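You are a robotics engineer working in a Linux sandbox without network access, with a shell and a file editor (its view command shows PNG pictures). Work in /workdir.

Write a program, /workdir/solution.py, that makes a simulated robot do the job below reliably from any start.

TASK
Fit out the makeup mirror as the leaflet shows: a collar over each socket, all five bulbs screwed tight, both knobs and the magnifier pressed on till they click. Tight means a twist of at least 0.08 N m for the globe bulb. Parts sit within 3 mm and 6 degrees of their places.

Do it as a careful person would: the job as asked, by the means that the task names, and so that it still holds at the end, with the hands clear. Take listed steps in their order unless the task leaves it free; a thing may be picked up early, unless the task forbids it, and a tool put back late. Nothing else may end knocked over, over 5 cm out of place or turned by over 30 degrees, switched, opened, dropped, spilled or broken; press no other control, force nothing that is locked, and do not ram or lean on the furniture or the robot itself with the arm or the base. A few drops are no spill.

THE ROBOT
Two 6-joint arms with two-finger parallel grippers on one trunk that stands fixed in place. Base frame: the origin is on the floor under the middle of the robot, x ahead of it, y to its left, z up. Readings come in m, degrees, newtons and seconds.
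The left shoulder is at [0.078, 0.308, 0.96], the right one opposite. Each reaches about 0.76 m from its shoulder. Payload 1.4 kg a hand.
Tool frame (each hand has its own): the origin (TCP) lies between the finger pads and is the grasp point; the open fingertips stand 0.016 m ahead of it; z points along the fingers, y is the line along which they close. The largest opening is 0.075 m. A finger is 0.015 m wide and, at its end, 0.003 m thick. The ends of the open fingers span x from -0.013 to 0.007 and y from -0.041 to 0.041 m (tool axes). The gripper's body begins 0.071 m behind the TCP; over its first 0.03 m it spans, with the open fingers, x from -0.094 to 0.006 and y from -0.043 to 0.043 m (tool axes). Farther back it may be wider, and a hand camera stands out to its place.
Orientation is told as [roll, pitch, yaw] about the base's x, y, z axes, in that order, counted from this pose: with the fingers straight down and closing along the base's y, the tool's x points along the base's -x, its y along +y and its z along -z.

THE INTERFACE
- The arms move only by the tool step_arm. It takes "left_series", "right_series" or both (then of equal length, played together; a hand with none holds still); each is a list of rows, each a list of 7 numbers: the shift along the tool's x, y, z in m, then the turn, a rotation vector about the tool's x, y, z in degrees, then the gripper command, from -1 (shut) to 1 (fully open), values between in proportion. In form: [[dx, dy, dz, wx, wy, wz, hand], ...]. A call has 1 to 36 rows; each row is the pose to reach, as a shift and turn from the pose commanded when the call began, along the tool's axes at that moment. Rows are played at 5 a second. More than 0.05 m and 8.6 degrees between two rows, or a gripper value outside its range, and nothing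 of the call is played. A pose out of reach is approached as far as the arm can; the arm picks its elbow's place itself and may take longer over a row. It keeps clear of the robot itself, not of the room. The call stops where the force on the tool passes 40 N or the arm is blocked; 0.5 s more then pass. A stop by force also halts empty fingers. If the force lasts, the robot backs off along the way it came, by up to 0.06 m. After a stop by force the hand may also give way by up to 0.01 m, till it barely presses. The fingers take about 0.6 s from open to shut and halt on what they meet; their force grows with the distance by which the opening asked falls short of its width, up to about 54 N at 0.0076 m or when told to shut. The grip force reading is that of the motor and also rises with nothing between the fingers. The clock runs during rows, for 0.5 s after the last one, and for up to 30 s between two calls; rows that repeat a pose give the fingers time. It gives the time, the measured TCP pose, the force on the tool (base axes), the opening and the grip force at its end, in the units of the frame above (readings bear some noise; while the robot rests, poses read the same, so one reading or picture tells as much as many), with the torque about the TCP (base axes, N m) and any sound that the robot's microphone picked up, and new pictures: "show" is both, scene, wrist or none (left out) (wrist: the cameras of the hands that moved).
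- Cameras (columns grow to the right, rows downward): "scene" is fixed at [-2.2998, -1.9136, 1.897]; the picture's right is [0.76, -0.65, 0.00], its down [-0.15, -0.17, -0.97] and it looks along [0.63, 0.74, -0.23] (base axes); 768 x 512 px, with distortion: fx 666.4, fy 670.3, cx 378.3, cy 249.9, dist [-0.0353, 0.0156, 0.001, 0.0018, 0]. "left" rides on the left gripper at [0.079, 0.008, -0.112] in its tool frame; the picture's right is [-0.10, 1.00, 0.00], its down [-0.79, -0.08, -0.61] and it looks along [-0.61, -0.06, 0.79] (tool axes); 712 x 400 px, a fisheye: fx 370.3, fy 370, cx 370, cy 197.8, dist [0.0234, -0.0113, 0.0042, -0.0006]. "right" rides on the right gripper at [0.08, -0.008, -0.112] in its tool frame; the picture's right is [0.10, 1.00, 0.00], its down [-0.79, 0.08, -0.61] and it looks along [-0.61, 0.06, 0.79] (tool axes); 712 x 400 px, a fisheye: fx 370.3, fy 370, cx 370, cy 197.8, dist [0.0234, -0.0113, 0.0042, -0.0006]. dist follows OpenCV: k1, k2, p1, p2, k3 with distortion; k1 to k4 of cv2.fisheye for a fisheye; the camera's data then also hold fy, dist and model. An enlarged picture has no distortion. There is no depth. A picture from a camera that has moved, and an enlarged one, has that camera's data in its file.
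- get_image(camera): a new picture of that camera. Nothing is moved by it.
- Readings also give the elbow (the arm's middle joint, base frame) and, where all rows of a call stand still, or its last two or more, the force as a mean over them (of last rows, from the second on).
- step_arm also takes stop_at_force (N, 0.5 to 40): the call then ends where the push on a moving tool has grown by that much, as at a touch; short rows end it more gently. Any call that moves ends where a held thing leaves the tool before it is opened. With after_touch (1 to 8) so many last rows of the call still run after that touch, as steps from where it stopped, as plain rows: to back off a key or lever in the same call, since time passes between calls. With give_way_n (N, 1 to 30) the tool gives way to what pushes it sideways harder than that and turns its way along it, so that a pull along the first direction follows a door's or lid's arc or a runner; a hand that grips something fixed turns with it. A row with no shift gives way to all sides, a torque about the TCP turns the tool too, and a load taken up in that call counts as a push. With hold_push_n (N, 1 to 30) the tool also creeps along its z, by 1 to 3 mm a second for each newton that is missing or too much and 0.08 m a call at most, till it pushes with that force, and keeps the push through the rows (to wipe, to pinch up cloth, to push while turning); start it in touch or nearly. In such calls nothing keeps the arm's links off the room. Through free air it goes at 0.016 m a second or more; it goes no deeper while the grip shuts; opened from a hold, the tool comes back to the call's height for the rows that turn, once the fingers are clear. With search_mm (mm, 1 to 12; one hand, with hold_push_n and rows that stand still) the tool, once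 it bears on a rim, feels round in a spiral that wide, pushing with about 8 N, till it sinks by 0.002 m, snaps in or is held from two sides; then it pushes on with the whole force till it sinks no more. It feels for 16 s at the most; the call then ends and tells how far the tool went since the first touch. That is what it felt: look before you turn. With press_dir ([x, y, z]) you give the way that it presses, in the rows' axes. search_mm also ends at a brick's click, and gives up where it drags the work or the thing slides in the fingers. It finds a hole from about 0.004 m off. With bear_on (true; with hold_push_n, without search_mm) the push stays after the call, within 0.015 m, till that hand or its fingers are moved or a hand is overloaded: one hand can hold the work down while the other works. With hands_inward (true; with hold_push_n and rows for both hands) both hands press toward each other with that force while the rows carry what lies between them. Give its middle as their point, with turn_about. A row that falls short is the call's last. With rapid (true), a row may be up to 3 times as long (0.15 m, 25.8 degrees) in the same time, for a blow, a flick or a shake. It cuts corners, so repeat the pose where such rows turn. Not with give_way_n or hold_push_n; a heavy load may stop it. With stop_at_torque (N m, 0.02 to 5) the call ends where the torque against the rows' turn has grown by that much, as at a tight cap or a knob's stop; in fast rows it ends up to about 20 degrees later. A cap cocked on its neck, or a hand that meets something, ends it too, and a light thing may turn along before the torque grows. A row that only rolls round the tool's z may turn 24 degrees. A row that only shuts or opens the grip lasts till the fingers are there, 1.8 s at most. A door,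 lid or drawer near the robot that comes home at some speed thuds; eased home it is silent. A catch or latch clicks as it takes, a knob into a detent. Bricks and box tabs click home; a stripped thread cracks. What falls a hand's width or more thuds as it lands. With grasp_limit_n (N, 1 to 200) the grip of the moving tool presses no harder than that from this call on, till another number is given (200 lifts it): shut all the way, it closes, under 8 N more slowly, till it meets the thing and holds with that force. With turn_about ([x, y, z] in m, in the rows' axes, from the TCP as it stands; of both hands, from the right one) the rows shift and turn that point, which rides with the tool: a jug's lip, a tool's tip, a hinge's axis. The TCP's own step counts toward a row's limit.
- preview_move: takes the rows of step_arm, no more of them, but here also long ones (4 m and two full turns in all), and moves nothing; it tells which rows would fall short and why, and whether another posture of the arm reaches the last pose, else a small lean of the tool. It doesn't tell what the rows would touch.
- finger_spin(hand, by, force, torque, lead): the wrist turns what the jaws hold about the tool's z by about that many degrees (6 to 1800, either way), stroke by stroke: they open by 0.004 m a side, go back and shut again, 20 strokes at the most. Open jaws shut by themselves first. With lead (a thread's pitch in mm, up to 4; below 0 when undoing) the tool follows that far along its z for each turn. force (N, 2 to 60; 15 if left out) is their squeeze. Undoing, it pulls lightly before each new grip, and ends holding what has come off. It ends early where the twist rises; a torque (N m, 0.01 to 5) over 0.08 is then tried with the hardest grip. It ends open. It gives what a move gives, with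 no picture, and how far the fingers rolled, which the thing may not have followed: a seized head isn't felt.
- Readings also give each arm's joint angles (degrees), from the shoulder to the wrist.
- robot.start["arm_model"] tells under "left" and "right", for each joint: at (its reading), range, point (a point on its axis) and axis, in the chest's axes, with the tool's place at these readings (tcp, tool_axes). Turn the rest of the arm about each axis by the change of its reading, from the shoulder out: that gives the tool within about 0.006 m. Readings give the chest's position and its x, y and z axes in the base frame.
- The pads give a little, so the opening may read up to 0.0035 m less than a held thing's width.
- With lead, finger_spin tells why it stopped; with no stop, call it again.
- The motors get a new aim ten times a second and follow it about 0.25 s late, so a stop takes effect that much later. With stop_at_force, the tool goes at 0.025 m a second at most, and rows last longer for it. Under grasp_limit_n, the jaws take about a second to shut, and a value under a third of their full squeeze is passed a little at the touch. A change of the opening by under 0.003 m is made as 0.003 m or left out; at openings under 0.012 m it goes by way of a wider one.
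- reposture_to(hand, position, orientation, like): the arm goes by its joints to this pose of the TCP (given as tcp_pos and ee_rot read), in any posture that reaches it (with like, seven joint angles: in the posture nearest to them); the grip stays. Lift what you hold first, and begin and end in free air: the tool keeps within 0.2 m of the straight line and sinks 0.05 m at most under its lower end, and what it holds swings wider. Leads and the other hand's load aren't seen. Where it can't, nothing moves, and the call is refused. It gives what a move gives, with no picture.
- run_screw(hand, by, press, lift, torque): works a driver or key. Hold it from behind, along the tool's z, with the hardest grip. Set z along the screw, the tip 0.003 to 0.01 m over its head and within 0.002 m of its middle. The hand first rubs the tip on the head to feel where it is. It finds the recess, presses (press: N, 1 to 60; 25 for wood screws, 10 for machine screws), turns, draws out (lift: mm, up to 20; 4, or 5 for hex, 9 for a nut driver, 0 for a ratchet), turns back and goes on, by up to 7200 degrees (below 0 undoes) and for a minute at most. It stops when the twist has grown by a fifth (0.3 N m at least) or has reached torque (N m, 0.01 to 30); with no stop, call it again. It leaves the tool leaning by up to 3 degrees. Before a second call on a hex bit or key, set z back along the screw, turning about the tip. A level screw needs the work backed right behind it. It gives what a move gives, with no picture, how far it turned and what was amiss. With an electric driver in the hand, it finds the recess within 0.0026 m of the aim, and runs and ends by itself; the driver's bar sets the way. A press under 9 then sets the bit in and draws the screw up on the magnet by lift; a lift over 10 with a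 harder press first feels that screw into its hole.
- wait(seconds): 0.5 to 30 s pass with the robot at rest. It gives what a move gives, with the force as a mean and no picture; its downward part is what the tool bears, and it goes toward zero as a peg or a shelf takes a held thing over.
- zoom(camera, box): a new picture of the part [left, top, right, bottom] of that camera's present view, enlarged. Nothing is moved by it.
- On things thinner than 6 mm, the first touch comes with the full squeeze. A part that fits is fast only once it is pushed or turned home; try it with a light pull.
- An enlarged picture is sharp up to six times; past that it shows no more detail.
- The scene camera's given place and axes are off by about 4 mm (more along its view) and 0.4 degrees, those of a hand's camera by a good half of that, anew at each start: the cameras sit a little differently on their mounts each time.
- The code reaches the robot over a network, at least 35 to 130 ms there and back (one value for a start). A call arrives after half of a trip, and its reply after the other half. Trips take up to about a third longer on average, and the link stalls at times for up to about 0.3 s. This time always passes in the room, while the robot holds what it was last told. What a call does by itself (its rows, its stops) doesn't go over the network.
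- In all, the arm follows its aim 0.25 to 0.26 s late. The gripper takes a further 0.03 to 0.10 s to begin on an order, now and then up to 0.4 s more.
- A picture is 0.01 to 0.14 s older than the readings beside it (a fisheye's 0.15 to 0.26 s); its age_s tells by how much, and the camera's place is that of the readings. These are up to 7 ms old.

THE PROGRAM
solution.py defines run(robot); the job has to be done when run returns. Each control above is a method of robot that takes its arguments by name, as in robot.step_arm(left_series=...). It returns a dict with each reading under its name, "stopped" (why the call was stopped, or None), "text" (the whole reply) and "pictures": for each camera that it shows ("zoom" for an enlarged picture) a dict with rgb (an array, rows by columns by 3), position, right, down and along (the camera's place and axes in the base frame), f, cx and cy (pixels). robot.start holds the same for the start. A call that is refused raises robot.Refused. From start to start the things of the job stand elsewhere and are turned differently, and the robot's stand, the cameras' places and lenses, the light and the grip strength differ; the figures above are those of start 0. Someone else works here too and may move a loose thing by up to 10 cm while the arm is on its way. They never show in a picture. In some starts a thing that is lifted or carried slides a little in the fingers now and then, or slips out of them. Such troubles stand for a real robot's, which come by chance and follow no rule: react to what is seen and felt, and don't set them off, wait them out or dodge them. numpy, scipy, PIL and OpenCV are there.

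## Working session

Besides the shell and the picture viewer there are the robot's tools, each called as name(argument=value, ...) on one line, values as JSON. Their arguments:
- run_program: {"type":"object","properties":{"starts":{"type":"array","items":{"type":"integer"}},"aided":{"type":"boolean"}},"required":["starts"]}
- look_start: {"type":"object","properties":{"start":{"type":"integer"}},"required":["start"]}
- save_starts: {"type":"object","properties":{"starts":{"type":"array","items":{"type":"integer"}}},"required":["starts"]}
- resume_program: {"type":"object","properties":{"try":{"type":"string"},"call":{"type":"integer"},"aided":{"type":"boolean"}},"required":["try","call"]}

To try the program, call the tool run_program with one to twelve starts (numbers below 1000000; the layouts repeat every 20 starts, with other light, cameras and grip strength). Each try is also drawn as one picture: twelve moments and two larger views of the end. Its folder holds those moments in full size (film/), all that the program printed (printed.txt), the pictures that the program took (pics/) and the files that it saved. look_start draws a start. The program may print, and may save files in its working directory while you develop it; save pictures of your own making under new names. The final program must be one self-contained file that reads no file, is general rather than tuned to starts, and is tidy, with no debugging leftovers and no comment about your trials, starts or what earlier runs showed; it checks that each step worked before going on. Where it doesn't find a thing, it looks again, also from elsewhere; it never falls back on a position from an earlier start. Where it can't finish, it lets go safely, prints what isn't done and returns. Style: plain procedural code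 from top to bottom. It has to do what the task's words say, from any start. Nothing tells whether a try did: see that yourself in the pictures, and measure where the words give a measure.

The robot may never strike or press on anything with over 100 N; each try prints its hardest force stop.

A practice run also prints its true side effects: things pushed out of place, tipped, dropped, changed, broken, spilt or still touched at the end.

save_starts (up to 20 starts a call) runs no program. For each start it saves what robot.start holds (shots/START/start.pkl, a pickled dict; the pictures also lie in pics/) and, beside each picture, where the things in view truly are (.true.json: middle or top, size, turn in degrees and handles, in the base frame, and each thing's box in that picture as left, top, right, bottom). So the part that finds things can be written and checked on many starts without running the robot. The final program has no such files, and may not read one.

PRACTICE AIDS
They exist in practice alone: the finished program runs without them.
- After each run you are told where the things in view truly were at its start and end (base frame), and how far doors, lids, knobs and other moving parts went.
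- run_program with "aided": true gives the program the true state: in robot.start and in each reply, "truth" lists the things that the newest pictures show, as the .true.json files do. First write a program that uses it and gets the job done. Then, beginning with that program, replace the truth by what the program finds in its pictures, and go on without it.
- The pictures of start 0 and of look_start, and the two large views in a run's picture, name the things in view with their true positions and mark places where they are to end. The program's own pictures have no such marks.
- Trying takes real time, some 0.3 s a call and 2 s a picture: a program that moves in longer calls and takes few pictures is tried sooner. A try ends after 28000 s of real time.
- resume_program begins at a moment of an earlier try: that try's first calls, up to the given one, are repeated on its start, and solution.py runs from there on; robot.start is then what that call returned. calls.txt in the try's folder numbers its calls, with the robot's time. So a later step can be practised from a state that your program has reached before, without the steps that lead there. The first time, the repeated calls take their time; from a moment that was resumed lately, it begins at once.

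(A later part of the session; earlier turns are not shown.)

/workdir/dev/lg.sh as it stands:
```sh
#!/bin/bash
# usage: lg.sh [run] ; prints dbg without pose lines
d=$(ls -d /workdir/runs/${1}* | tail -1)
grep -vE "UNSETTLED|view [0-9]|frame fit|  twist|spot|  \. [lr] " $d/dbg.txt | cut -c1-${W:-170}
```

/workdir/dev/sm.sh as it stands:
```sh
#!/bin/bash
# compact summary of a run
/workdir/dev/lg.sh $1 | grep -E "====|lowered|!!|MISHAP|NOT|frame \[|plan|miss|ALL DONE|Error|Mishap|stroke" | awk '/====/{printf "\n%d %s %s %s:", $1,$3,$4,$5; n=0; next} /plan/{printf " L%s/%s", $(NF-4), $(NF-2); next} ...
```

```bash
cd /workdir; cat dev/src/50_handle.py
```

```text
# ---------------------------------------------------------------- taking up a part

def grip_pose(hand, kind, foot, lean, swing=0.0):
    """The tool's pose for gripping an upright part."""
    point, height = GRIP[kind]
    position, axes = leaning(hand, foot + UP * height, lean, swing)
    return position - axes @ point, axes


def lean_for(hand, kind, seat):
    """The least lean of the fingers at which a hand can work on a seat, or None."""
    swings = (-SWING, SWING) if kind == 'bulb' else (0.0,)
    for lean in np.arange(LEAN[kind], 46 * DEG, 2.5 * DEG):
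        if all(reachable(hand, grip_pose(hand, kind, seat_point(seat, MOUTH[kind] + 0.015), lean, swing)) for swing in swings):
            return lean
    return None


def plan_grip(hand, kind, feet, least_lean):
    """Of the parts at these feet, the one that a hand can best take: its foot and the fingers' lean and swing; or None."""
    options = []
    for foot in feet:
        for swing in np.array([0, 20, -20, 40, -40, 60, -60]) * DEG:
            leans = np.arange(least_lean, 46 * DEG, 5 * DEG)
            lean = next((lean for lean in leans if reachable(hand, grip_pose(hand, kind, foot + UP * 0.05, lean, swing))), None)
            if lean is None:
                continue
            room = min(0.006, clearance(grip_pose(hand, kind, foot, lean, swing), width_of(kind) + JAW_ROOM, foot))
            effort = 0.003 * abs(swing) + 0.01 * (lean - least_lean + foot[0]) + 0.001 * abs(foot[1])
            on_frame = foot[2] > MAT_TOP + 0.015
            options.append((effort - room - on_frame, foot, lean, swing))
            if room == 0.006:
                break
    return min(options, key=lambda option: option[0])[1:] if options else None


def choose_part(kind, seat):
    """A hand that reaches both a part of this kind and the seat, with its grip; looks about till there is one."""
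    hands = [hand for hand in sorted(HANDS, key=lambda hand: hand != HAND_FOR[kind]) if lean_for(hand, kind, seat)]
    for hand in hands:
        for place in (None, side_of(hand), frame_pose()[0], side_of(hand) + [0.15, 0, 0], side_of(hand) - [0.12, 0, 0]):
            if place is not None:
                update_parts(look_over(hand, place), kind, place, 0.22)
            plan = plan_grip(hand, kind, state['parts'][kind], lean_for(hand, kind, seat))
            if plan:
                return hand, plan
    raise Mishap(f'no {kind} is found within reach')


def take(hand, kind, foot, lean, swing):
    """Grip a part, lift it and see how it lies in the fingers."""
    note('plan', kind, hand, foot, 'lean %.0f swing %.0f room %.1f' % (lean / DEG, swing / DEG, clearance(grip_pose(hand, kind, foot, lean, swing), width_of(kind) + JAW_ROOM, foot) / MM))  #dbg
    above = UP * (height_of(kind) - GRIP[kind][1] + 0.022)
    park_other(hand)
    set_jaws({hand: width_of(kind) + JAW_ROOM})
    travel(hand, shifted(grip_pose(hand, kind, foot, lean, swing), above + UP * 0.02))
    forget_part(kind, foot)
    state['lost'] = hand, kind, foot
    seen = [foot]

    def find_goal(view):
        if view is not None:
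            found = spot_parts(view, kind, flat(seen[-1]) + UP * foot[2], 0.015)
            if not found:
                raise Mishap(f'the {kind} is not where it was seen')
            seen.append(found[0])
        return shifted(grip_pose(hand, kind, seen[-1], lean, swing), above)

    miss = steer(hand, find_goal, 2 * MM, 4)
    lift(hand, miss[2] - above[2])
    view = look(hand)
    result = fit(view, globe_outline if kind == 'bulb' else part_outline(kind), (seen[-1], np.eye(3)),
                 loose([3 * MM, 3 * MM, 1.5 * MM], 0.3 * DEG), seen[-1], (8, 5, 3, 2))
    miss = twist_between(view['tool'], grip_pose(hand, kind, result['pose'][0], lean, swing))
    note('at grip', result['matched'], result['shown'], miss[:3] / MM, miss[3:] / DEG)  #dbg
    if result['share'] < 0.4 or np.linalg.norm(miss[:3]) > 0.007:
        raise Mishap(f'the {kind} is not seen between the fingers')
    set_jaws({hand: 0.0}, SQUEEZE[kind])
    pose = compose(inverse(view['tool']), result['pose'])
    state['held'][hand] = {'kind': kind, 'lean': lean, 'pose': shifted(pose, placed(pose, UP * GRIP[kind][1]) * [0, -1, 0])}
    state['lost'] = None
    lift(hand, 0.035)
    measure_held(hand)


def let_go(hand):
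    """Open the fingers and draw them up off the part."""
    kind = state['held'][hand]['kind']
    state['held'][hand] = None
    set_jaws({hand: width_of(kind) + JAW_ROOM})
    lift(hand, 0.03)


def carry_pose(hand, foot, swing=0.0):
    """The tool's pose at which the held part stands upright on this point."""
    held = state['held'][hand]
    axes = leaning(hand, foot, held['lean'], swing)[1]
    axes = turn(np.cross(axes @ held['pose'][1][:, 2], UP)) @ axes
    return foot - axes @ held['pose'][0], axes


def held_height(hand, seat):
    """The height of the held part's foot over a seat, drawn halfway along the line of sight towards the seat's axis."""
    foot = placed(tool_pose(hand), state['held'][hand]['pose'][0])
    sight = foot - placed(tool_pose(hand), state['camera place'][hand])
    return foot[2] - MAT_TOP + 0.5 * sight[2] * (flat(seat_point(seat, 0.0) - foot) @ sight) / (flat(sight) @ sight)


def free_spot(hand):
    """A point of the mat beside the frame's lane, as near to the arm as there is room."""
    def merit(spot):
        gaps = [apart(spot, foot) - width_of(kind) / 2 for kind, foot in obstacles()]
        gaps += [(np.abs(placed(inverse(block), spot)) - size)[:2].max() for block, size in blocks()]
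        return min(0.05, *gaps) - 0.05 * apart(spot, arm_base(hand))

    return max((placed(state['home'], [back - state['mat']['front'], side * SIDE[hand], 0.0])
                for back in np.arange(0.035, 0.18, 0.015) for side in np.arange(0.2, state['mat'][hand] - 0.03, 0.015)), key=merit)


def put_down(hand):
    """Set the held part down on a free spot of the mat."""
    kind, spot = state['held'][hand]['kind'], free_spot(hand)
    travel(hand, carry_pose(hand, spot + UP * 0.02))
    miss = twist_between(look(hand)['tool'], carry_pose(hand, spot))
    play({hand: [twisted(state['command'][hand], miss)]}, pace=0.004)
    let_go(hand)
    state['lost'] = hand, kind, spot


def recover():
    """Put down what the hands hold, and look for the part that was put down, dropped or missed."""
    for hand in HANDS:
        if state['held'][hand]:
            put_down(hand)
    if state['lost']:
        (hand, kind, place), state['lost'] = state['lost'], None
        set_jaws({hand: width_of(kind) + JAW_ROOM})
        lift(hand, 0.04)
        update_parts(look_over(hand, place), kind, place, 0.14)
        note('LOST', kind, place, [np.round(f, 3).tolist() for f in state['parts'][kind]], [(t['centre'], t['tilt']) for t in truth(kind if kind != 'bulb' else 'globe')])  #dbg


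# ---------------------------------------------------------------- fitting a part

def insert(hand, seat):
    """Bring the held part over its seat and lower it till it is seen to have gone in."""
    kind = state['held'][hand]['kind']
    depth = min(MOUTH[kind] - RESTING[kind] + MM, 0.007)
    travel(hand, carry_pose(hand, seat_point(seat, MOUTH[kind] + 0.025)))
    for offset in [np.zeros(3), np.zeros(3), *circle(1.2 * MM, 0.0, np.arange(6) * 2.1 + np.arange(6) // 3)]:
        look(hand)
        measure_held(hand)
        miss = steer(hand, lambda view: carry_pose(hand, seat_point(seat, MOUTH[kind] + 0.004) + offset), 0.9 * MM, 6)
        for sink in (0.004 + depth - miss[2], 0.004):
            lift(hand, -sink, pace=0.003)
            look(hand)
            note('lowered', kind, seat, (placed(inverse(frame_pose()), placed(tool_pose(hand), state['held'][hand]['pose'][0])) - [*SEATS[seat], 0]) / MM, reading(hand, 'contact_force'))  #dbg
            if held_height(hand, seat) < ENTERED[kind] + MM:
                measure_held(hand, seat_outline(kind))
                note('height', held_height(hand, seat) / MM)  #dbg
                if held_height(hand, seat) < ENTERED[kind]:
                    lift(hand, min(0.0, RESTING[kind] - held_height(hand, seat)), pace=0.003)
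                    return
        lift(hand, 0.03)
    raise Mishap(f'the {kind} did not go into its seat')


def sits(hand, kind, seat):
    """Whether a part is seen resting straight on its seat; looks again from above if not."""
    for again in (False, True):
        if again:
            look_over(hand, seat_point(seat, 0.0))
        seen = measure_seated(hand, kind, seat, RESTING[kind])
        if seen and seen['aside'] < 2.5 * MM and seen['height'] < RESTING[kind] + 2 * MM and seen['tilt'] < 5 * DEG:
            return True
    return False


def seat_part(kind, seat):
    """Take up a part and put it on its seat; returns the hand, which still holds a bulb."""
    hand, plan = choose_part(kind, seat)
    take(hand, kind, *plan)
    try:
        insert(hand, seat)
        if kind == 'bulb':
            return hand
        state['lost'] = hand, kind, seat_point(seat, 0.0)
        let_go(hand)
    except Mishap:
        if state['held'][hand] or apart(state['lost'][2], seat_point(seat, 0.0)) > 0.02:
            raise
        set_jaws({hand: width_of(kind) + JAW_ROOM})
        lift(hand, 0.03)
    state['fitted'].append((kind, seat))
    if not sits(hand, kind, seat):
        state['fitted'].pop()
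        state['parts'][kind] += spot_parts(look(hand), kind, seat_point(seat, MOUTH[kind]), 0.012)
        raise Mishap(f'the {kind} does not sit on its seat')
    state['lost'] = None
    return hand


def press_home(hand, kind, seat, clicks):
    """Press on a part in its seat with the shut fingertips, harder by steps, till one more click is heard."""
    lean = lean_for(hand, kind, seat) or LEAN[kind]

    def goal(rise):
        position, axes = leaning(hand, seat_point(seat, RESTING[kind] + height_of(kind) + rise), lean)
        return position - axes @ PRESS_POINT, axes

    for hardest in (28, 34, 34):
        if state['clicks'] > clicks:
            break
        set_jaws({hand: 0.0}, 20)
        travel(hand, goal(0.02))
        miss = steer(hand, lambda view: goal(0.005), 2 * MM, 4)
        lift(hand, miss[2] - 0.008, pace=0.003)
        start = read_pose(hand)
        for force in (4, 8, *range(12, hardest, 3)):
            pose = shifted(start, UP * (read_pose(hand)[0] - start[0]))
            play({hand: [loaded(hand, pose, -UP * force, placed(pose, PRESS_POINT))]}, pace=0.008, rest=2)
            note('press', force, (placed(inverse(frame_pose()), placed(tool_pose(hand), PRESS_POINT)) - [*SEATS[seat], 0]) / MM, reading(hand, 'contact_force'))  #dbg
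            if state['clicks'] > clicks:
                break
        play({hand: [start, shifted(start, UP * 0.03)]}, pace=0.008, rest=0)
        set_jaws({hand: width_of(kind) + JAW_ROOM})
    if state['clicks'] == clicks:
        raise Mishap(f'the {kind} did not click home')


def stroke(hand, seat, angle):
    """Turn the gripped bulb clockwise with a light push; True if the twist rose to tight."""
    tool, axis = tool_pose(hand), seat_point(seat, 0.0)
    error = twist_between(as_read(hand, tool), read_pose(hand))
    path = [loaded(hand, twisted(as_read(hand, twisted(tool, [0, 0, 0, 0, 0, -turned], axis)), error), -UP * 3)
            for turned in np.linspace(0, angle, int(angle / (10 * DEG)) + 2)]
    before = read_pose(hand)  #dbg
    play({hand: path[:1]}, rest=0)
    text = play({hand: path[1:]}, rest=1, stop_at_torque=TIGHT)
    note('stroke', '%.1f' % (twist_between(before, read_pose(hand))[5] / DEG), 'T', reading(hand, 'wrist_torque'), 'F', reading(hand, 'contact_force'), 'g %.1f' % reading(hand, 'grip_force'))  #dbg
    play({hand: [read_pose(hand)]}, rest=0)
    return 'the torque grew' in text


def screw_in(hand, seat):
    """Turn the bulb down stroke by stroke, till it is home and twice stops the hand with its twist."""
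    lean, height, stops = lean_for(hand, 'bulb', seat) or 45 * DEG, RESTING['bulb'], 0
    if state['held'][hand]:
        state['held'][hand] = None
        state['fitted'].append(('bulb', seat))
        stroke(hand, seat, SWING)
    else:
        travel(hand, grip_pose(hand, 'bulb', seat_point(seat, height + 0.04), lean))
        look(hand)
    for count in range(26):
        set_jaws({hand: 0.06})
        foot = seat_point(seat, height)
        swung = twist_between(grip_pose(hand, 'bulb', foot, lean), tool_pose(hand))[5]
        state['seen offset'][hand] = np.zeros(6)
        play({hand: [as_read(hand, grip_pose(hand, 'bulb', foot, lean, swing)) for swing in np.linspace(swung, SWING, 6)]})
        if stops or count % 4 == 0:
            seen = measure_seated(hand, 'bulb', seat, height)
            height = seen['height'] if seen else height
            if stops >= 2 and seen and height < SEATED['bulb'] + MM:
                lift(hand, 0.055)
                return
        set_jaws({hand: 0.0}, SQUEEZE['bulb'])
        if reading(hand, 'width') < 0.8 * width_of('bulb'):
            state['fitted'].remove(('bulb', seat))
            state['lost'] = hand, 'bulb', foot
            raise Mishap('the bulb is not in its socket')
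        stops = stops + 1 if stroke(hand, seat, 2 * SWING) else 0
        height = max(SEATED['bulb'], height - PITCH * SWING / np.pi)
    set_jaws({hand: 0.06})
    raise Mishap('the bulb did not come tight')
```

```bash
cd /workdir; cat dev/src/60_shift.py dev/src/80_start.py dev/src/90_dbg.py; cat dev/m_none.py
```

```text
# ---------------------------------------------------------------- shifting the frame

def shove(points, target):
    """Move both hands, which bear on these points of the frame, till the frame is seen at a pose."""
    for _ in range(3):
        ways = {hand: placed(target, point) - placed(frame_pose(), point) for hand, point in points.items()}
        if max(np.linalg.norm(way) for way in ways.values()) < 0.007:
            break
        start = {hand: read_pose(hand) for hand in HANDS}
        paths = {}
        for hand, way in ways.items():
            poses = [shifted(start[hand], (way + 0.003 * unit(way)) * share) for share in (0.0, 0.5, 1.0)]
            paths[hand] = [loaded(hand, pose, 3.5 * unit(way), placed(pose, TIP)) for pose in poses]
        play(paths, pace=0.008)
        play({hand: [read_pose(hand)] for hand in HANDS})
        state['mean'][30:32] += np.mean([read_pose(hand)[0] - start[hand][0] for hand in HANDS], 0)[:2]
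        loosen_frame(4 * MM, 2 * DEG)
        look('left')
        note('shoved', frame_pose()[0], state['mean'][32] / DEG, 'target', target[0], tr('frame'))  #dbg


def bring_hands(points, opening):
    """Lower each hand's fingertips to a point of the frame."""
    for hand, point in points.items():
        def goal(lean, rise):
            position, axes = leaning(hand, placed(frame_pose(), point) + UP * rise, lean)
            return position - axes @ TIP, axes

        lean = next((lean for lean in np.arange(32, 51, 3) * DEG if reachable(hand, goal(lean, 0.03))), None)
        if lean is None:
            raise Mishap('the frame is out of reach')
        set_jaws({hand: opening}, 10)
        for _ in range(3):
            travel(hand, goal(lean, 0.03))
            miss = twist_between(look(hand)['tool'], goal(lean, 0.0))
            if np.linalg.norm(miss[:2]) < 0.008:
                break
        play({hand: [twisted(state['command'][hand], miss)]}, pace=0.008)


def leave_frame():
    play({hand: [drawn_in(hand, shifted(state['command'][hand], UP * 0.05))] for hand in HANDS})
    loosen_frame(MM, 0.5 * DEG)
    for hand in HANDS:
        look(hand)
    note('frame', frame_pose()[0], state['mean'][32] / DEG, tr('frame'))  #dbg


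def draw_frame(target):
    """Take the frame by its two near sockets and slide it to a pose."""
    points = {hand: [*SEATS['near ' + hand], SLAB_TOP + 0.0105] for hand in HANDS}
    opening = 0.054 if any(kind == 'collar' for kind, _ in state['fitted']) else 0.04
    bring_hands(points, opening)
    set_jaws({hand: 0.0 for hand in HANDS}, 40)
    shove(points, target)
    set_jaws({hand: opening for hand in HANDS})
    leave_frame()


def push_frame(target):
    """Push the frame away by its front edge, with the shut fingers of both hands."""
    points = {hand: [-SLAB_HALF[0] - 0.022, 0.085 * SIDE[hand], 0.014] for hand in HANDS}
    ahead = frame_pose()[1][:, 0]
    bring_hands(points, 0.0)
    play({hand: [shifted(state['command'][hand], 0.014 * ahead)] for hand in HANDS}, pace=0.008)
    shove(points, target)
    play({hand: [shifted(state['command'][hand], -0.015 * ahead)] for hand in HANDS})
    leave_frame()


def place_frame(target):
    """Slide the frame till it is seen near a pose."""
    for attempt in range(4):
        way = placed(inverse(frame_pose()), target[0])
        near_bulb = any(('bulb', 'near ' + hand) in state['fitted'] for hand in HANDS)
        if abs(way[0]) < 0.018 and abs(way[1]) < 0.04:
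            return
        if attempt == 3 or (near_bulb and way[0] < 0.018):
            raise Mishap('the frame is not where it should be')
        if way[0] > 0.018 and (near_bulb or abs(way[1]) < 0.04):
            push_frame(target)
        else:
            draw_frame(target)


def lane():
    """How far to the right and to the left of its first place the frame may slide past the loose things."""
    low, high = -0.03, 0.03
    spans = [(foot, width_of(kind) / 2) for kind, feet in state['parts'].items() for foot in feet]
    for middle, half in spans + [(block[0], size[1]) for block, size in state['holders']]:
        side = placed(inverse(state['home']), middle)[1]
        room = abs(side) - half - SLAB_HALF[1] - 0.008
        low, high = (low, min(high, room)) if side > 0 else (max(low, -room), high)
    return low, high


def clear_lane():
    """Find the loose parts, and move aside those that the frame would run into."""
    for _ in range(4):
        look_for_parts()
        place_holder()
        low, high = lane()
        if low <= high:
            return
        kind, foot = min(((kind, foot) for kind, feet in state['parts'].items() for foot in feet),
                         key=lambda part: abs(placed(inverse(state['home']), part[1])[1]))
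        hand = HAND_FOR[kind]
        plan = plan_grip(hand, kind, [foot], LEAN[kind])
        if plan and kind != 'bulb':
            try:
                take(hand, kind, *plan)
            except Mishap as trouble:
                print(f'Looking again: {trouble}.')
            recover()
    raise Mishap("the frame's way is not free")


def work_place(depth):
    """Where the frame's middle is this far behind the mat's edge, in the free lane and a little nearer to the right arm."""
    low, high = lane()
    side = np.clip(-0.02 - state['home'][0][1], low, high) if low < high else (low + high) / 2
    return compose(state['home'], (np.array([depth - state['mat']['front'], side, 0.0]), np.eye(3)))


# ---------------------------------------------------------------- the job

def begin(robot):
    arm_errors = np.r_[np.array([0.7, 0.7, 0.7, 2.5, 2.0, 2.5]) * DEG, [2.5 * MM] * 3, [0.4 * DEG] * 3, [8 * MM] * 3]
    state.clear()
    state.update({'robot': robot, 'readings': dict(robot.start), 'wide view': {}, 'clicks': 0,
                  'to do': [step for _, stage in STAGES for step in stage],
                  'home': None, 'mat': {}, 'holders': [], 'parts': {kind: [] for kind in HAND_FOR}, 'fitted': [], 'lost': None,
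                  'jaws': {hand: 1.0 for hand in HANDS}, 'held': {hand: None for hand in HANDS},
                  'chain': {hand: arm_chain(robot.start, hand) for hand in HANDS},
                  'lead': {hand: np.zeros(6) for hand in HANDS},
                  'mount error': {hand: np.zeros(3) for hand in HANDS},
                  'seen offset': {hand: np.zeros(6) for hand in HANDS},
                  'mean': np.r_[np.zeros(30), 0.64, 0.0, 0.0],
                  'covariance': np.diag(np.r_[arm_errors, arm_errors, 0.03, 0.03, 5 * DEG]) ** 2})
    state['command'] = {hand: read_pose(hand) for hand in HANDS}
    state['sent'] = dict(state['command'])
    state['camera place'] = {hand: placed(inverse(read_pose(hand)), robot.start['pictures'][hand]['position']) for hand in HANDS}


def fit_part(kind, seat, place):
    """Put a part on its seat, with several tries, and make it fast."""
    for _ in range(7):
        note('==== ', kind, seat)  #dbg
        try:
            recover()
            place_frame(place)
            clicks = state['clicks']
            hand = seat_part(kind, seat)
            if kind == 'bulb':
                screw_in(hand, seat)
            elif kind != 'collar':
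                press_home(hand, kind, seat, clicks)
            return
        except Mishap as trouble:
            if (kind, seat) in state['fitted']:
                raise
            note('MISHAP', trouble)  #dbg
            print(f'Trying again: {trouble}.')
    raise Mishap(f'the {kind} could not be put on its seat')


def leave():
    """Put down what is held, slide the frame back to its first place and take the hands away."""
    for step in (recover, lambda: state['home'] and place_frame(state['home']), lambda: park('left'), lambda: park('right')):
        try:
            step()
        except Mishap as trouble:
            note('MISHAP', trouble)  #dbg
            print(f'While leaving: {trouble}.')


def run(robot):
    begin(robot)
    try:
        survey()
        for depth, stage in STAGES:
            if depth - state['mat']['front'] < placed(inverse(state['home']), frame_pose()[0])[0]:
                clear_lane()
            place = work_place(depth)
            for kind, seat in stage:
                fit_part(kind, seat, place)
                state['to do'].remove((kind, seat))
    except Mishap as trouble:
        note('MISHAP', trouble)  #dbg
        print(f'Stopped: {trouble}.')
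    leave()
    note('ALL DONE' if not state['to do'] else 'NOT DONE', 'cpu', time.process_time())  #dbg
    dump()  #dbg
    undone = ', '.join(f'{kind} ({seat})' for kind, seat in state['to do'])
    print(f'Not done: {undone}.' if undone else 'All parts are fitted.')
import pickle, time, traceback
np.set_printoptions(precision=4, suppress=True, linewidth=220)
DBG = {'file': None, 'views': [], 'n': 0, 'calls': 0}
def fmt(a):
    if isinstance(a, np.ndarray) and a.dtype.kind == 'f':
        return '[' + ' '.join(('%.4f' if np.abs(a).max() < 1 and np.abs(a).max() > 0.3 else '%.1f' if np.abs(a).max() > 2 else '%.3f') % v for v in a.ravel()) + ']'
    if isinstance(a, (float, np.floating)): return '%.4g' % a
    return str(a)
def note(*a):
    if DBG['file'] is None: DBG['file'] = open('dbg.txt', 'w')
    print('%6.1f' % state['readings']['t'], *[fmt(x) for x in a], file=DBG['file'], flush=True)
def trace(reply, paths):
    extra = [l for l in reply['text'].split('\n') if not l.startswith(('left_', 'right_', 'chest', 't:', 'stops so far', 'left joints', 'right joints'))]
    extra = [l for l in extra if 'allow a turn' not in l]
    if extra: note('   !!', extra)
    for h in paths:
        note('      .', h[0], reading(h, 'tcp_pos'), 'err', (read_pose(h)[0] - state['command'][h][0]) / MM, 'rot', reading(h, 'ee_rot'), 'F', reading(h, 'contact_force'), 'T', reading(h, 'wrist_torque'), 'w %.1f' % (reading(h, 'width') / MM), 'g %.0f' % reading(h, 'grip_force'), 'q', reading(h, 'joint angles'))
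def flush_views():
    if DBG.get('vf') is None:
        DBG['vf'] = open('views.pkl', 'wb'); pickle.dump({k: v for k, v in state['robot'].start.items() if k != 'pictures'}, DBG['vf'])
    for v in DBG['views']: pickle.dump(v, DBG['vf'])
    DBG['views'] = []; DBG['vf'].flush()
def keep_view(view):
    flush_views()
    DBG['n'] += 1; view['n'] = DBG['n']; view['marks'] = []
    snap = {k: v for k, v in state.items() if k not in ('robot', 'wide view', 'readings')}
    snap['readings'] = {k: v for k, v in state['readings'].items() if k not in ('pictures', 'arm_model')}
    DBG['views'].append({'n': DBG['n'], 'calls': DBG['calls'], 'hand': view['hand'], 'picture': dict(view['picture'], rgb=cv2.imencode('.png', view['picture']['rgb'], [cv2.IMWRITE_PNG_COMPRESSION, 1])[1]), 'state': pickle.dumps(snap), 'marks': view['marks']})
    note('view', DBG['n'], view['hand'], 'zoom' if view['scale'] > 1.1 else '', 'call', DBG['calls'])
def load_views(path, keep=None):
    f = open(path, 'rb'); d = pickle.load(f)
    if 'views' in d: return d
    views = []
    while True:
        try: v = pickle.load(f)
        except Exception: break
        if keep is None or v['n'] in keep: views.append(v)
    return {'start': d, 'views': views}
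def keep_fit(view, pixels, matched, miss):
    view.setdefault('marks', []).append((pixels, matched, miss))
def truth(name):
    return [t for t in state['readings'].get('truth', []) if name in t['name']]
def dump():
    flush_views()
def restore(robot, run, n):
    import glob
    d = load_views(glob.glob(f'/workdir/runs/{run}*')[0] + '/views.pkl', [n])
    v = [v for v in d['views'] if v['n'] == n][0]
    state.clear(); state.update(pickle.loads(v['state'])); state['robot'] = robot; state['wide view'] = {}
    state['readings'].update(robot.start)
    DBG['n'] = 1000
    for hand in HANDS: take_view(hand)
def tr(name, near=None):
    l = [(t['centre'], t['tilt'], t['yaw']) for t in truth(name)]
    return l if near is None or not l else min(l, key=lambda t: np.linalg.norm(np.array(t[0]) - near))
```

```bash
cd /workdir; for s in 202 204 217 218 219 220 221 223 226 227 232 235; do echo "== $s"; dev/lg.sh 027_start$s | grep -E "MISHAP|LOST|ALL DONE|!!" | grep -v "torque grew\|snap" | cut -c1-200 | head -8; done; ls runs/027_start221; cat runs/027_start221/printed.txt
```

```text
== 202
 421.2 MISHAP the collar is not where it was seen
 426.8 LOST collar [0.4644 0.3010 0.7478] [[0.536, 0.231, 0.747], [0.536, 0.16, 0.748], [0.504, 0.364, 0.748]] []
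1965.9 ALL DONE cpu 74.38
== 204
1917.1 ALL DONE cpu 74
== 217
1994.2 ALL DONE cpu 72.24
== 218
 247.1 MISHAP the knob is not where it was seen
 254.8 LOST knob [0.5368 -0.3981 0.7485] [[0.623, -0.425, 0.748]] []
2041.5 ALL DONE cpu 82.35
== 219
2000.9 ALL DONE cpu 72.53
== 220
 400.7 MISHAP the collar is not where it was seen
 406.3 LOST collar [0.4804 0.3100 0.7476] [[0.551, 0.239, 0.747], [0.55, 0.169, 0.747], [0.564, 0.347, 0.748]] []
1966.3 ALL DONE cpu 72.88
== 221
1596.5 MISHAP the bulb is not where it was seen
1602.2 LOST bulb [0.4667 -0.0599 0.7803] [] []
1903.8 ALL DONE cpu 68.66
== 223
1970.6 ALL DONE cpu 72.53
== 226
1956.5 ALL DONE cpu 67.71
== 227
1974.7 ALL DONE cpu 71.63
== 232
2050.0 ALL DONE cpu 72.86
== 235
2071.2 ALL DONE cpu 73.96
calls.txt
dbg.txt
film
film.png
pics
printed.txt
solution.py
views.pkl
Trying again: the bulb is not where it was seen.
All parts are fitted.
```

```bash
cd /workdir; dev/sm.sh 027_start221 | cut -c1-260
```

```text
46 magnifier ring : F0.573,-0.019,-0.5 L28/0mmm [0.3 -1.2 31.7] [0.7 -0.1 28.5]m snap
141 knob left shaft: L20/0mmmmmm [0.2 0.3 30.9]m snap
215 knob right shaft: L20/0mmm [1.0 -0.0 29.8]m snap
291 collar top : F0.474,-0.017,-0.4 L37/0mmm [0.1 -0.9 36.5]
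353 collar far right: L40/0mmmmmm [-0.1 0.1 32.1]
396 collar far left: L30/0mm [0.6 -0.4 35.8]
426 collar near right: L30/0mmm [0.6 -1.2 34.8]
459 collar near left: L30/0mmm [0.5 -0.3 35.1]
491 bulb top : L37/0mmm [-0.1 0.1 36.1] T16 T17
764 bulb far left: L37/0mm [0.6 0.0 37.1] T15 T16
1021 bulb far right: L30/0mmmm [0.5 0.2 36.0] T15 T16
1284 bulb near left: F0.534,-0.020,-1.4 L30/0mmmm [-0.0 -0.5 36.7] T15 T16
1582 bulb near right: L30/0 <MISHAP the bulb is not where it was seen>
1596 bulb near right: L30/0mmmm [0.5 -0.2 36.3] T15 T16 F0.652,-0.019,-2.3 <ALL DONE cpu 68.66>
```

```bash
cd /workdir; for d in runs/02[1-7]*; do n=$(grep -c "left the tool" $d/dbg.txt 2>/dev/null); m=$(grep -c MISHAP $d/dbg.txt 2>/dev/null); echo -n "$(basename $d):$n/$m "; done; echo; grep -hE "MISHAP|left the tool" runs/02[1-5]*/dbg.txt | cut -c1-160 | head -30
```

```text
021_start1:0/1 021_start2:0/0 021_start3:0/0 022_start1:0/0 023_start0:0/0 023_start1:0/2 023_start4:0/3 023_start5:1/1 023_start6:0/1 023_start7:0/1 024_start10:0/0 024_start11:0/0 024_start12:0/1 024_start13:0/0 024_start14:0/0 024_start15:0/0 024_start16:0/2 024_start5:0/0 024_start8:0/0 024_start9:0/1 025_start3:0/0 026_start102:0/1 027_start202:0/1 027_start204:0/0 027_start217:0/0 027_start218:0/1 027_start219:0/0 027_start220:0/1 027_start221:0/1 027_start223:0/0 027_start226:0/0 027_start227:0/0 027_start232:0/0 027_start235:0/0 
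 568.2 MISHAP the left hand did not get where it was sent [('bulb collar', [0.582, -0.006, 0.799], 4), ('bulb collar', [0.475, 0.24, 0.755], 0), ('bulb collar',
 434.0 MISHAP the collar is not where it was seen [('bulb collar', [0.584, -0.014, 0.781], 0), ('bulb collar', [0.518, -0.112, 0.781], 0), ('bulb collar', [0.54
 514.4 MISHAP the collar is not seen in the fingers [('bulb collar', [0.584, -0.014, 0.781], 0), ('bulb collar', [0.518, -0.112, 0.781], 0), ('bulb collar', [0.
 237.0 MISHAP the knob is not seen between the fingers [('dimmer knob', [0.452, 0.023, 0.783], 0), ('dimmer knob', [0.47, -0.402, 0.757], 0)]
 255.5 MISHAP the knob is not where it was seen [('dimmer knob', [0.452, 0.023, 0.783], 0), ('dimmer knob', [0.47, -0.402, 0.757], 0)]
 507.8 MISHAP the collar is not seen in the fingers [('bulb collar', [0.592, -0.024, 0.781], 0), ('bulb collar', [0.523, -0.121, 0.781], 0), ('bulb collar', [0.
 384.8    !! ['stopped in row 7 (left hand): the held thing left the tool; the commanded pose is now the measured one']
 384.8 MISHAP the collar is not seen in the fingers [('bulb collar', [0.584, -0.02, 0.781], 0), ('bulb collar', [0.475, 0.242, 0.755], 0), ('bulb collar', [0.54
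 238.2 MISHAP the knob is not where it was seen [('dimmer knob', [0.444, 0.014, 0.783], 0), ('dimmer knob', [0.623, -0.416, 0.757], 0)]
 470.9 MISHAP the collar is not where it was seen [('bulb collar', [0.585, -0.016, 0.781], 0), ('bulb collar', [0.518, -0.114, 0.781], 0), ('bulb collar', [0.54
  85.7 MISHAP the magnifier is not where it was seen
 233.6 MISHAP the knob is not seen between the fingers
 251.6 MISHAP the knob is not where it was seen
 317.6 MISHAP the collar is not where it was seen
```

```bash
cd /workdir; python3 - <<'E'
import re,glob
import numpy as np
for d in sorted(glob.glob('runs/02[47]*')):
    out=[]
    for l in open(d+'/dbg.txt'):
        m=re.match(r'\s*([\d.]+) held (\w+) (\d+) (\d+) twist \[(.*?)\] \[(.*?)\]',l)
        if m:
            t=np.array(m[5].split(),float); r=np.array(m[6].split(),float)
            if np.linalg.norm(t)>3.5 or np.linalg.norm(r)>6: out.append('%s@%d %.1fmm %.0fdeg'%(m[2][:4],float(m[1]),np.linalg.norm(t),np.linalg.norm(r)))
    print(d[5:],out[:10])
E
```

```text
024_start10 []
024_start11 ['knob@263 0.1mm 7deg']
024_start12 []
024_start13 []
024_start14 ['bulb@1628 3.9mm 2deg']
024_start15 []
024_start16 ['knob@174 3.6mm 1deg', 'knob@278 4.7mm 1deg']
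024_start5 []
024_start8 []
024_start9 ['knob@252 0.3mm 7deg']
027_start202 []
027_start204 ['bulb@1355 3.9mm 2deg']
027_start217 []
027_start218 []
027_start219 []
027_start220 []
027_start221 []
027_start223 []
027_start226 ['knob@165 3.6mm 1deg']
027_start227 ['coll@379 3.8mm 2deg', 'coll@424 5.4mm 3deg']
027_start232 []
027_start235 []
```

```bash
cd /workdir; awk '$1>370 && $1<392' runs/023_start5/dbg.txt | cut -c1-330 | head -40; echo; awk '$1>360 && $1<400' runs/024_start5/dbg.txt | grep -vE "view|spot|frame fit|twist \[.*offset" | cut -c1-200 | head -40
```

```text
 370.6       . l [0.5772 -0.0190 0.8182] err [-1.8 1.6 -3.5] rot [0.0 -36.4 -28.7] F [0.0 0.3 -2.3] T [-0.040 -0.040 0.030] w 52.1 g 0 q [32.0 61.9 0.0 52.4 29.3 91.9 2.7]
 370.6 view 107 left  call 239
 370.6 frame fit left 0.002 115 129
 370.6   twist [0.5711 -0.2240 0.4289] [-0.181 -0.147 -0.144] offset [-0.5009 0.1800 -0.3855] frame [0.4733 -0.0206] 0.2546
 370.6 view 108 left zoom call 240
 370.6 seated collar top 75 80 0.43 -0.35 z 25.53 tilt [-0.028 0.026] T ([0.584, -0.02, 0.781], 0, -104.0)
 370.6 ====  collar far right
 370.6 plan collar far right left [0.4830 0.2406 0.7473] lean 37 swing 0 room 16.9
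 372.4       . l [0.5773 -0.0190 0.8185] err [-1.7 1.6 -3.2] rot [0.0 -36.4 -28.7] F [-0.600 0.500 -1.600] T [-0.010 -0.020 0.000] w 52.1 g 0 q [32.0 61.9 0.0 52.4 29.3 91.9 2.7]
 375.8       . l [0.4728 0.2408 0.8109] err [1.040 1.684 0.100] rot [0.4 -36.7 -5.1] F [0.5000 -0.9000 0.9000] T [-0.020 0.000 0.020] w 52.1 g 0 q [8.9 23.3 0.0 123.6 -3.6 92.6 3.0]
 378.4       . l [0.4717 0.2380 0.7914] err [-0.397 -1.058 0.639] rot [-0.1 -36.8 -5.7] F [0.200 0.900 1.400] T [0.000 0.020 -0.040] w 52.1 g 0 q [9.0 26.5 0.0 124.9 -8.1 91.9 2.7]
 378.4 view 109 left  call 244
 378.4 frame fit left 0.002 148 189
 378.4   twist [-0.331 -0.396 -1.435] [0.291 0.155 0.059] offset [0.255 0.298 1.236] frame [0.4733 -0.0207] 0.2688
 378.4 spot collar [0.4836 0.2400 0.7475] score 0.94 69 80 [-0.4796 0.2064 0.4678]
 378.4 miss [0.706 0.215 -1.895] [0.4701 0.3528 -0.1638]
 380.6       . l [0.4697 0.2386 0.7605] err [-2.4 -0.5 -2.0] rot [-0.1 -36.2 -5.7] F [0.0000 0.1000 0.5000] T [-0.010 -0.010 -0.010] w 52.1 g 0 q [9.0 31.8 0.0 125.8 -13.9 91.9 2.7]
 380.6 view 110 left  call 246
 380.6 frame fit left 0.002 131 166
 380.6   twist [-0.818 -0.122 -1.182] [0.231 0.111 0.061] offset [0.706 0.068 1.040] frame [0.4731 -0.0208] 0.2863
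 380.6 at grip 66 80 [3.1 -0.2 2.6] [0.3703 -0.2828 -0.1571]
 382.9       . l [0.4707 0.2390 0.7605] err [-1.397 -0.058 -1.966] rot [0.2 -36.5 -5.7] F [-2.3 0.5 0.8] T [0.000 -0.030 -0.010] w 36.9 g 21 q [9.0 31.9 0.0 125.9 -14.2 92.2 2.7]
 384.8    !! ['stopped in row 7 (left hand): the held thing left the tool; the commanded pose is now the measured one']
 384.8       . l [0.4709 0.2384 0.7968] err [-1.197 -0.658 -0.666] rot [0.2 -36.4 -5.8] F [-0.500 1.300 -1.700] T [0.010 -0.070 -0.030] w 21.5 g 0 q [9.1 25.5 0.0 124.4 -6.3 92.2 2.7]
 384.8 view 111 left  call 249
 384.8 held collar 6 80 twist [0.482 0.919 -1.287] [-0.5218 -0.8075 0.0288]
 384.8 view 112 left zoom call 250
 384.8 held collar 2 80 twist [0.3564 0.1593 0.0064] [0.153 0.067 0.043]
 384.8 MISHAP the collar is not seen in the fingers [('bulb collar', [0.584, -0.02, 0.781], 0), ('bulb collar', [0.475, 0.242, 0.755], 0), ('bulb collar', [0.545, 0.24, 0.755], 0), ('bulb collar', [0.475, 0.31, 0.755], 0), ('bulb collar', [0.545, 0.17, 0.755], 0)]
 384.8 Traceback (most recent call last):

 362.3       . l [0.5120 -0.1164 0.8142] err [-0.348 1.063 1.499] rot [-0.2 -36.8 -39.9] F [0.8000 0.3000 0.5000] T [0.000 0.020 0.010] w 36.7 g 23 q [42.9 64.1 0.0 49.3 29.9 91.6 2.4]
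 362.3 miss [-0.127 -0.311 -1.858] [0.273 0.076 0.076]
 364.6       . l [0.5123 -0.1169 0.8006] err [-0.0479 0.5629 0.7576] rot [-0.2 -36.8 -39.9] F [0.9000 -0.4000 -0.5000] T [0.050 0.010 -0.030] w 36.7 g 23 q [42.9 65.1 0.0 50.6 27.5 91.6 2.4]
 364.6 lowered collar far right [0.2 -0.2 33.7] [0.9000 -0.4000 -0.5000]
 364.6 held collar 71 80 twist [-0.144 0.020 0.109] [-0.0768 -0.0060 -0.6969] tries 1
 366.6       . l [0.5123 -0.1171 0.7927] err [-0.0479 0.3629 0.6405] rot [-0.2 -36.9 -39.9] F [0.200 0.500 1.400] T [0.060 0.050 -0.010] w 36.7 g 24 q [43.0 65.7 0.0 51.3 26.2 91.6 2.4]
 368.2       . l [0.5125 -0.1173 0.7915] err [0.1521 0.1629 -0.5595] rot [0.0 -37.0 -39.8] F [0.9 0.6 2.2] T [0.020 0.030 0.000] w 51.7 g 0 q [43.0 65.7 0.0 51.4 25.8 91.9 2.6]
 370.1       . l [0.5111 -0.1162 0.8156] err [-1.2 1.3 -6.5] rot [0.1 -36.3 -39.9] F [0.100 0.700 -1.100] T [-0.050 -0.030 -0.030] w 51.7 g 0 q [43.1 64.2 0.0 48.6 30.9 92.0 2.6]
 370.1 seated collar far right 75 80 0.23 -0.36 z 25.60 tilt [0.103 0.028] T ([0.518, -0.117, 0.781], 0, -124.0)
 370.1 ====  collar far left
 370.1 plan collar far left left [0.4830 0.3110 0.7477] lean 30 swing 0 room 45.3
 371.8       . l [0.5111 -0.1163 0.8159] err [-1.2 1.2 -6.2] rot [0.1 -36.4 -39.9] F [0.000 0.700 -1.100] T [-0.030 -0.020 -0.060] w 51.7 g 0 q [43.1 64.2 0.0 48.5 31.0 92.0 2.6]
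 376.6       . l [0.4711 0.3107 0.8122] err [-2.0 2.2 0.0] rot [0.8 -29.0 3.8] F [0.400 -0.200 1.200] T [0.000 0.030 0.000] w 51.7 g 0 q [-0.9 25.6 0.0 115.9 9.6 92.3 2.6]
 379.2       . l [0.4711 0.3097 0.7911] err [-2.5 1.2 -1.0] rot [0.5 -28.7 3.6] F [-1.000 0.300 0.800] T [0.020 0.050 -0.010] w 51.7 g 0 q [-0.8 28.8 0.0 116.9 5.7 91.9 2.5]
 379.2 miss [1.650 -1.634 -0.177] [0.4002 -0.2502 -0.3881]
 382.1       . l [0.4740 0.3070 0.7923] err [-0.7311 -0.3933 0.3208] rot [0.9 -29.3 3.1] F [0.3000 0.7000 0.8000] T [0.020 0.020 -0.020] w 51.7 g 0 q [-0.3 28.7 0.0 116.8 5.2 92.2 2.4]
 382.1 miss [-0.913 0.807 -1.509] [0.0139 0.3146 -0.1516]
 384.2       . l [0.4732 0.3070 0.7639] err [-1.531 -0.393 -0.170] rot [0.9 -29.2 3.1] F [-0.2000 0.0000 0.7000] T [0.000 0.040 -0.010] w 51.7 g 0 q [-0.3 33.1 0.0 118.2 -0.4 92.2 2.4]
 384.2 at grip 70 80 [-0.0246 0.7266 0.6763] [0.081 0.238 0.074]
 386.6       . l [0.4733 0.3071 0.7627] err [-1.431 -0.293 -1.370] rot [0.9 -29.3 3.1] F [-1.700 -0.100 0.300] T [-0.050 0.030 -0.050] w 37.1 g 21 q [-0.3 33.3 0.0 118.3 -0.8 92.2 2.4]
 388.7       . l [0.4724 0.3075 0.7977] err [-2.3 0.1 -1.4] rot [0.9 -29.0 3.1] F [1.800 0.000 -1.800] T [0.020 -0.030 0.000] w 37.1 g 22 q [-0.4 27.8 0.0 116.6 6.7 92.2 2.4]
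 388.7 held collar 56 80 twist [-0.928 -0.274 1.556] [-0.1284 0.2048 -0.3835] tries 22
 393.2       . l [0.5104 0.0775 0.8307] err [-2.1 -0.1 -1.8] rot [0.7 -29.1 -23.5] F [-2.2 1.4 0.7] T [0.010 -0.010 -0.040] w 37.1 g 21 q [26.8 40.6 0.0 86.1 24.2 92.3 2.9]
 393.2 held collar 68 80 twist [0.3187 -0.2138 -0.0247] [-0.0446 -0.0985 0.3799] tries 1
 396.2       . l [0.5115 0.0781 0.8102] err [-1.164 0.550 -1.362] rot [0.6 -29.3 -23.7] F [-0.8000 0.7000 0.5000] T [0.000 0.040 0.010] w 37.1 g 21 q [26.7 42.6 0.0 87.8 20.3 92.1 2.6]
 396.2 miss [0.976 -0.129 1.405] [-0.079 -0.082 -0.245]
 399.3       . l [0.5128 0.0787 0.8113] err [-0.548 1.240 -1.245] rot [0.6 -29.3 -23.7] F [0.100 -0.200 1.800] T [-0.010 0.020 -0.020] w 37.1 g 21 q [26.5 42.7 0.0 87.4 20.8 91.9 2.4]
 399.3 miss [-0.4029 -0.9377 0.2843] [-0.080 -0.099 -0.250]
```

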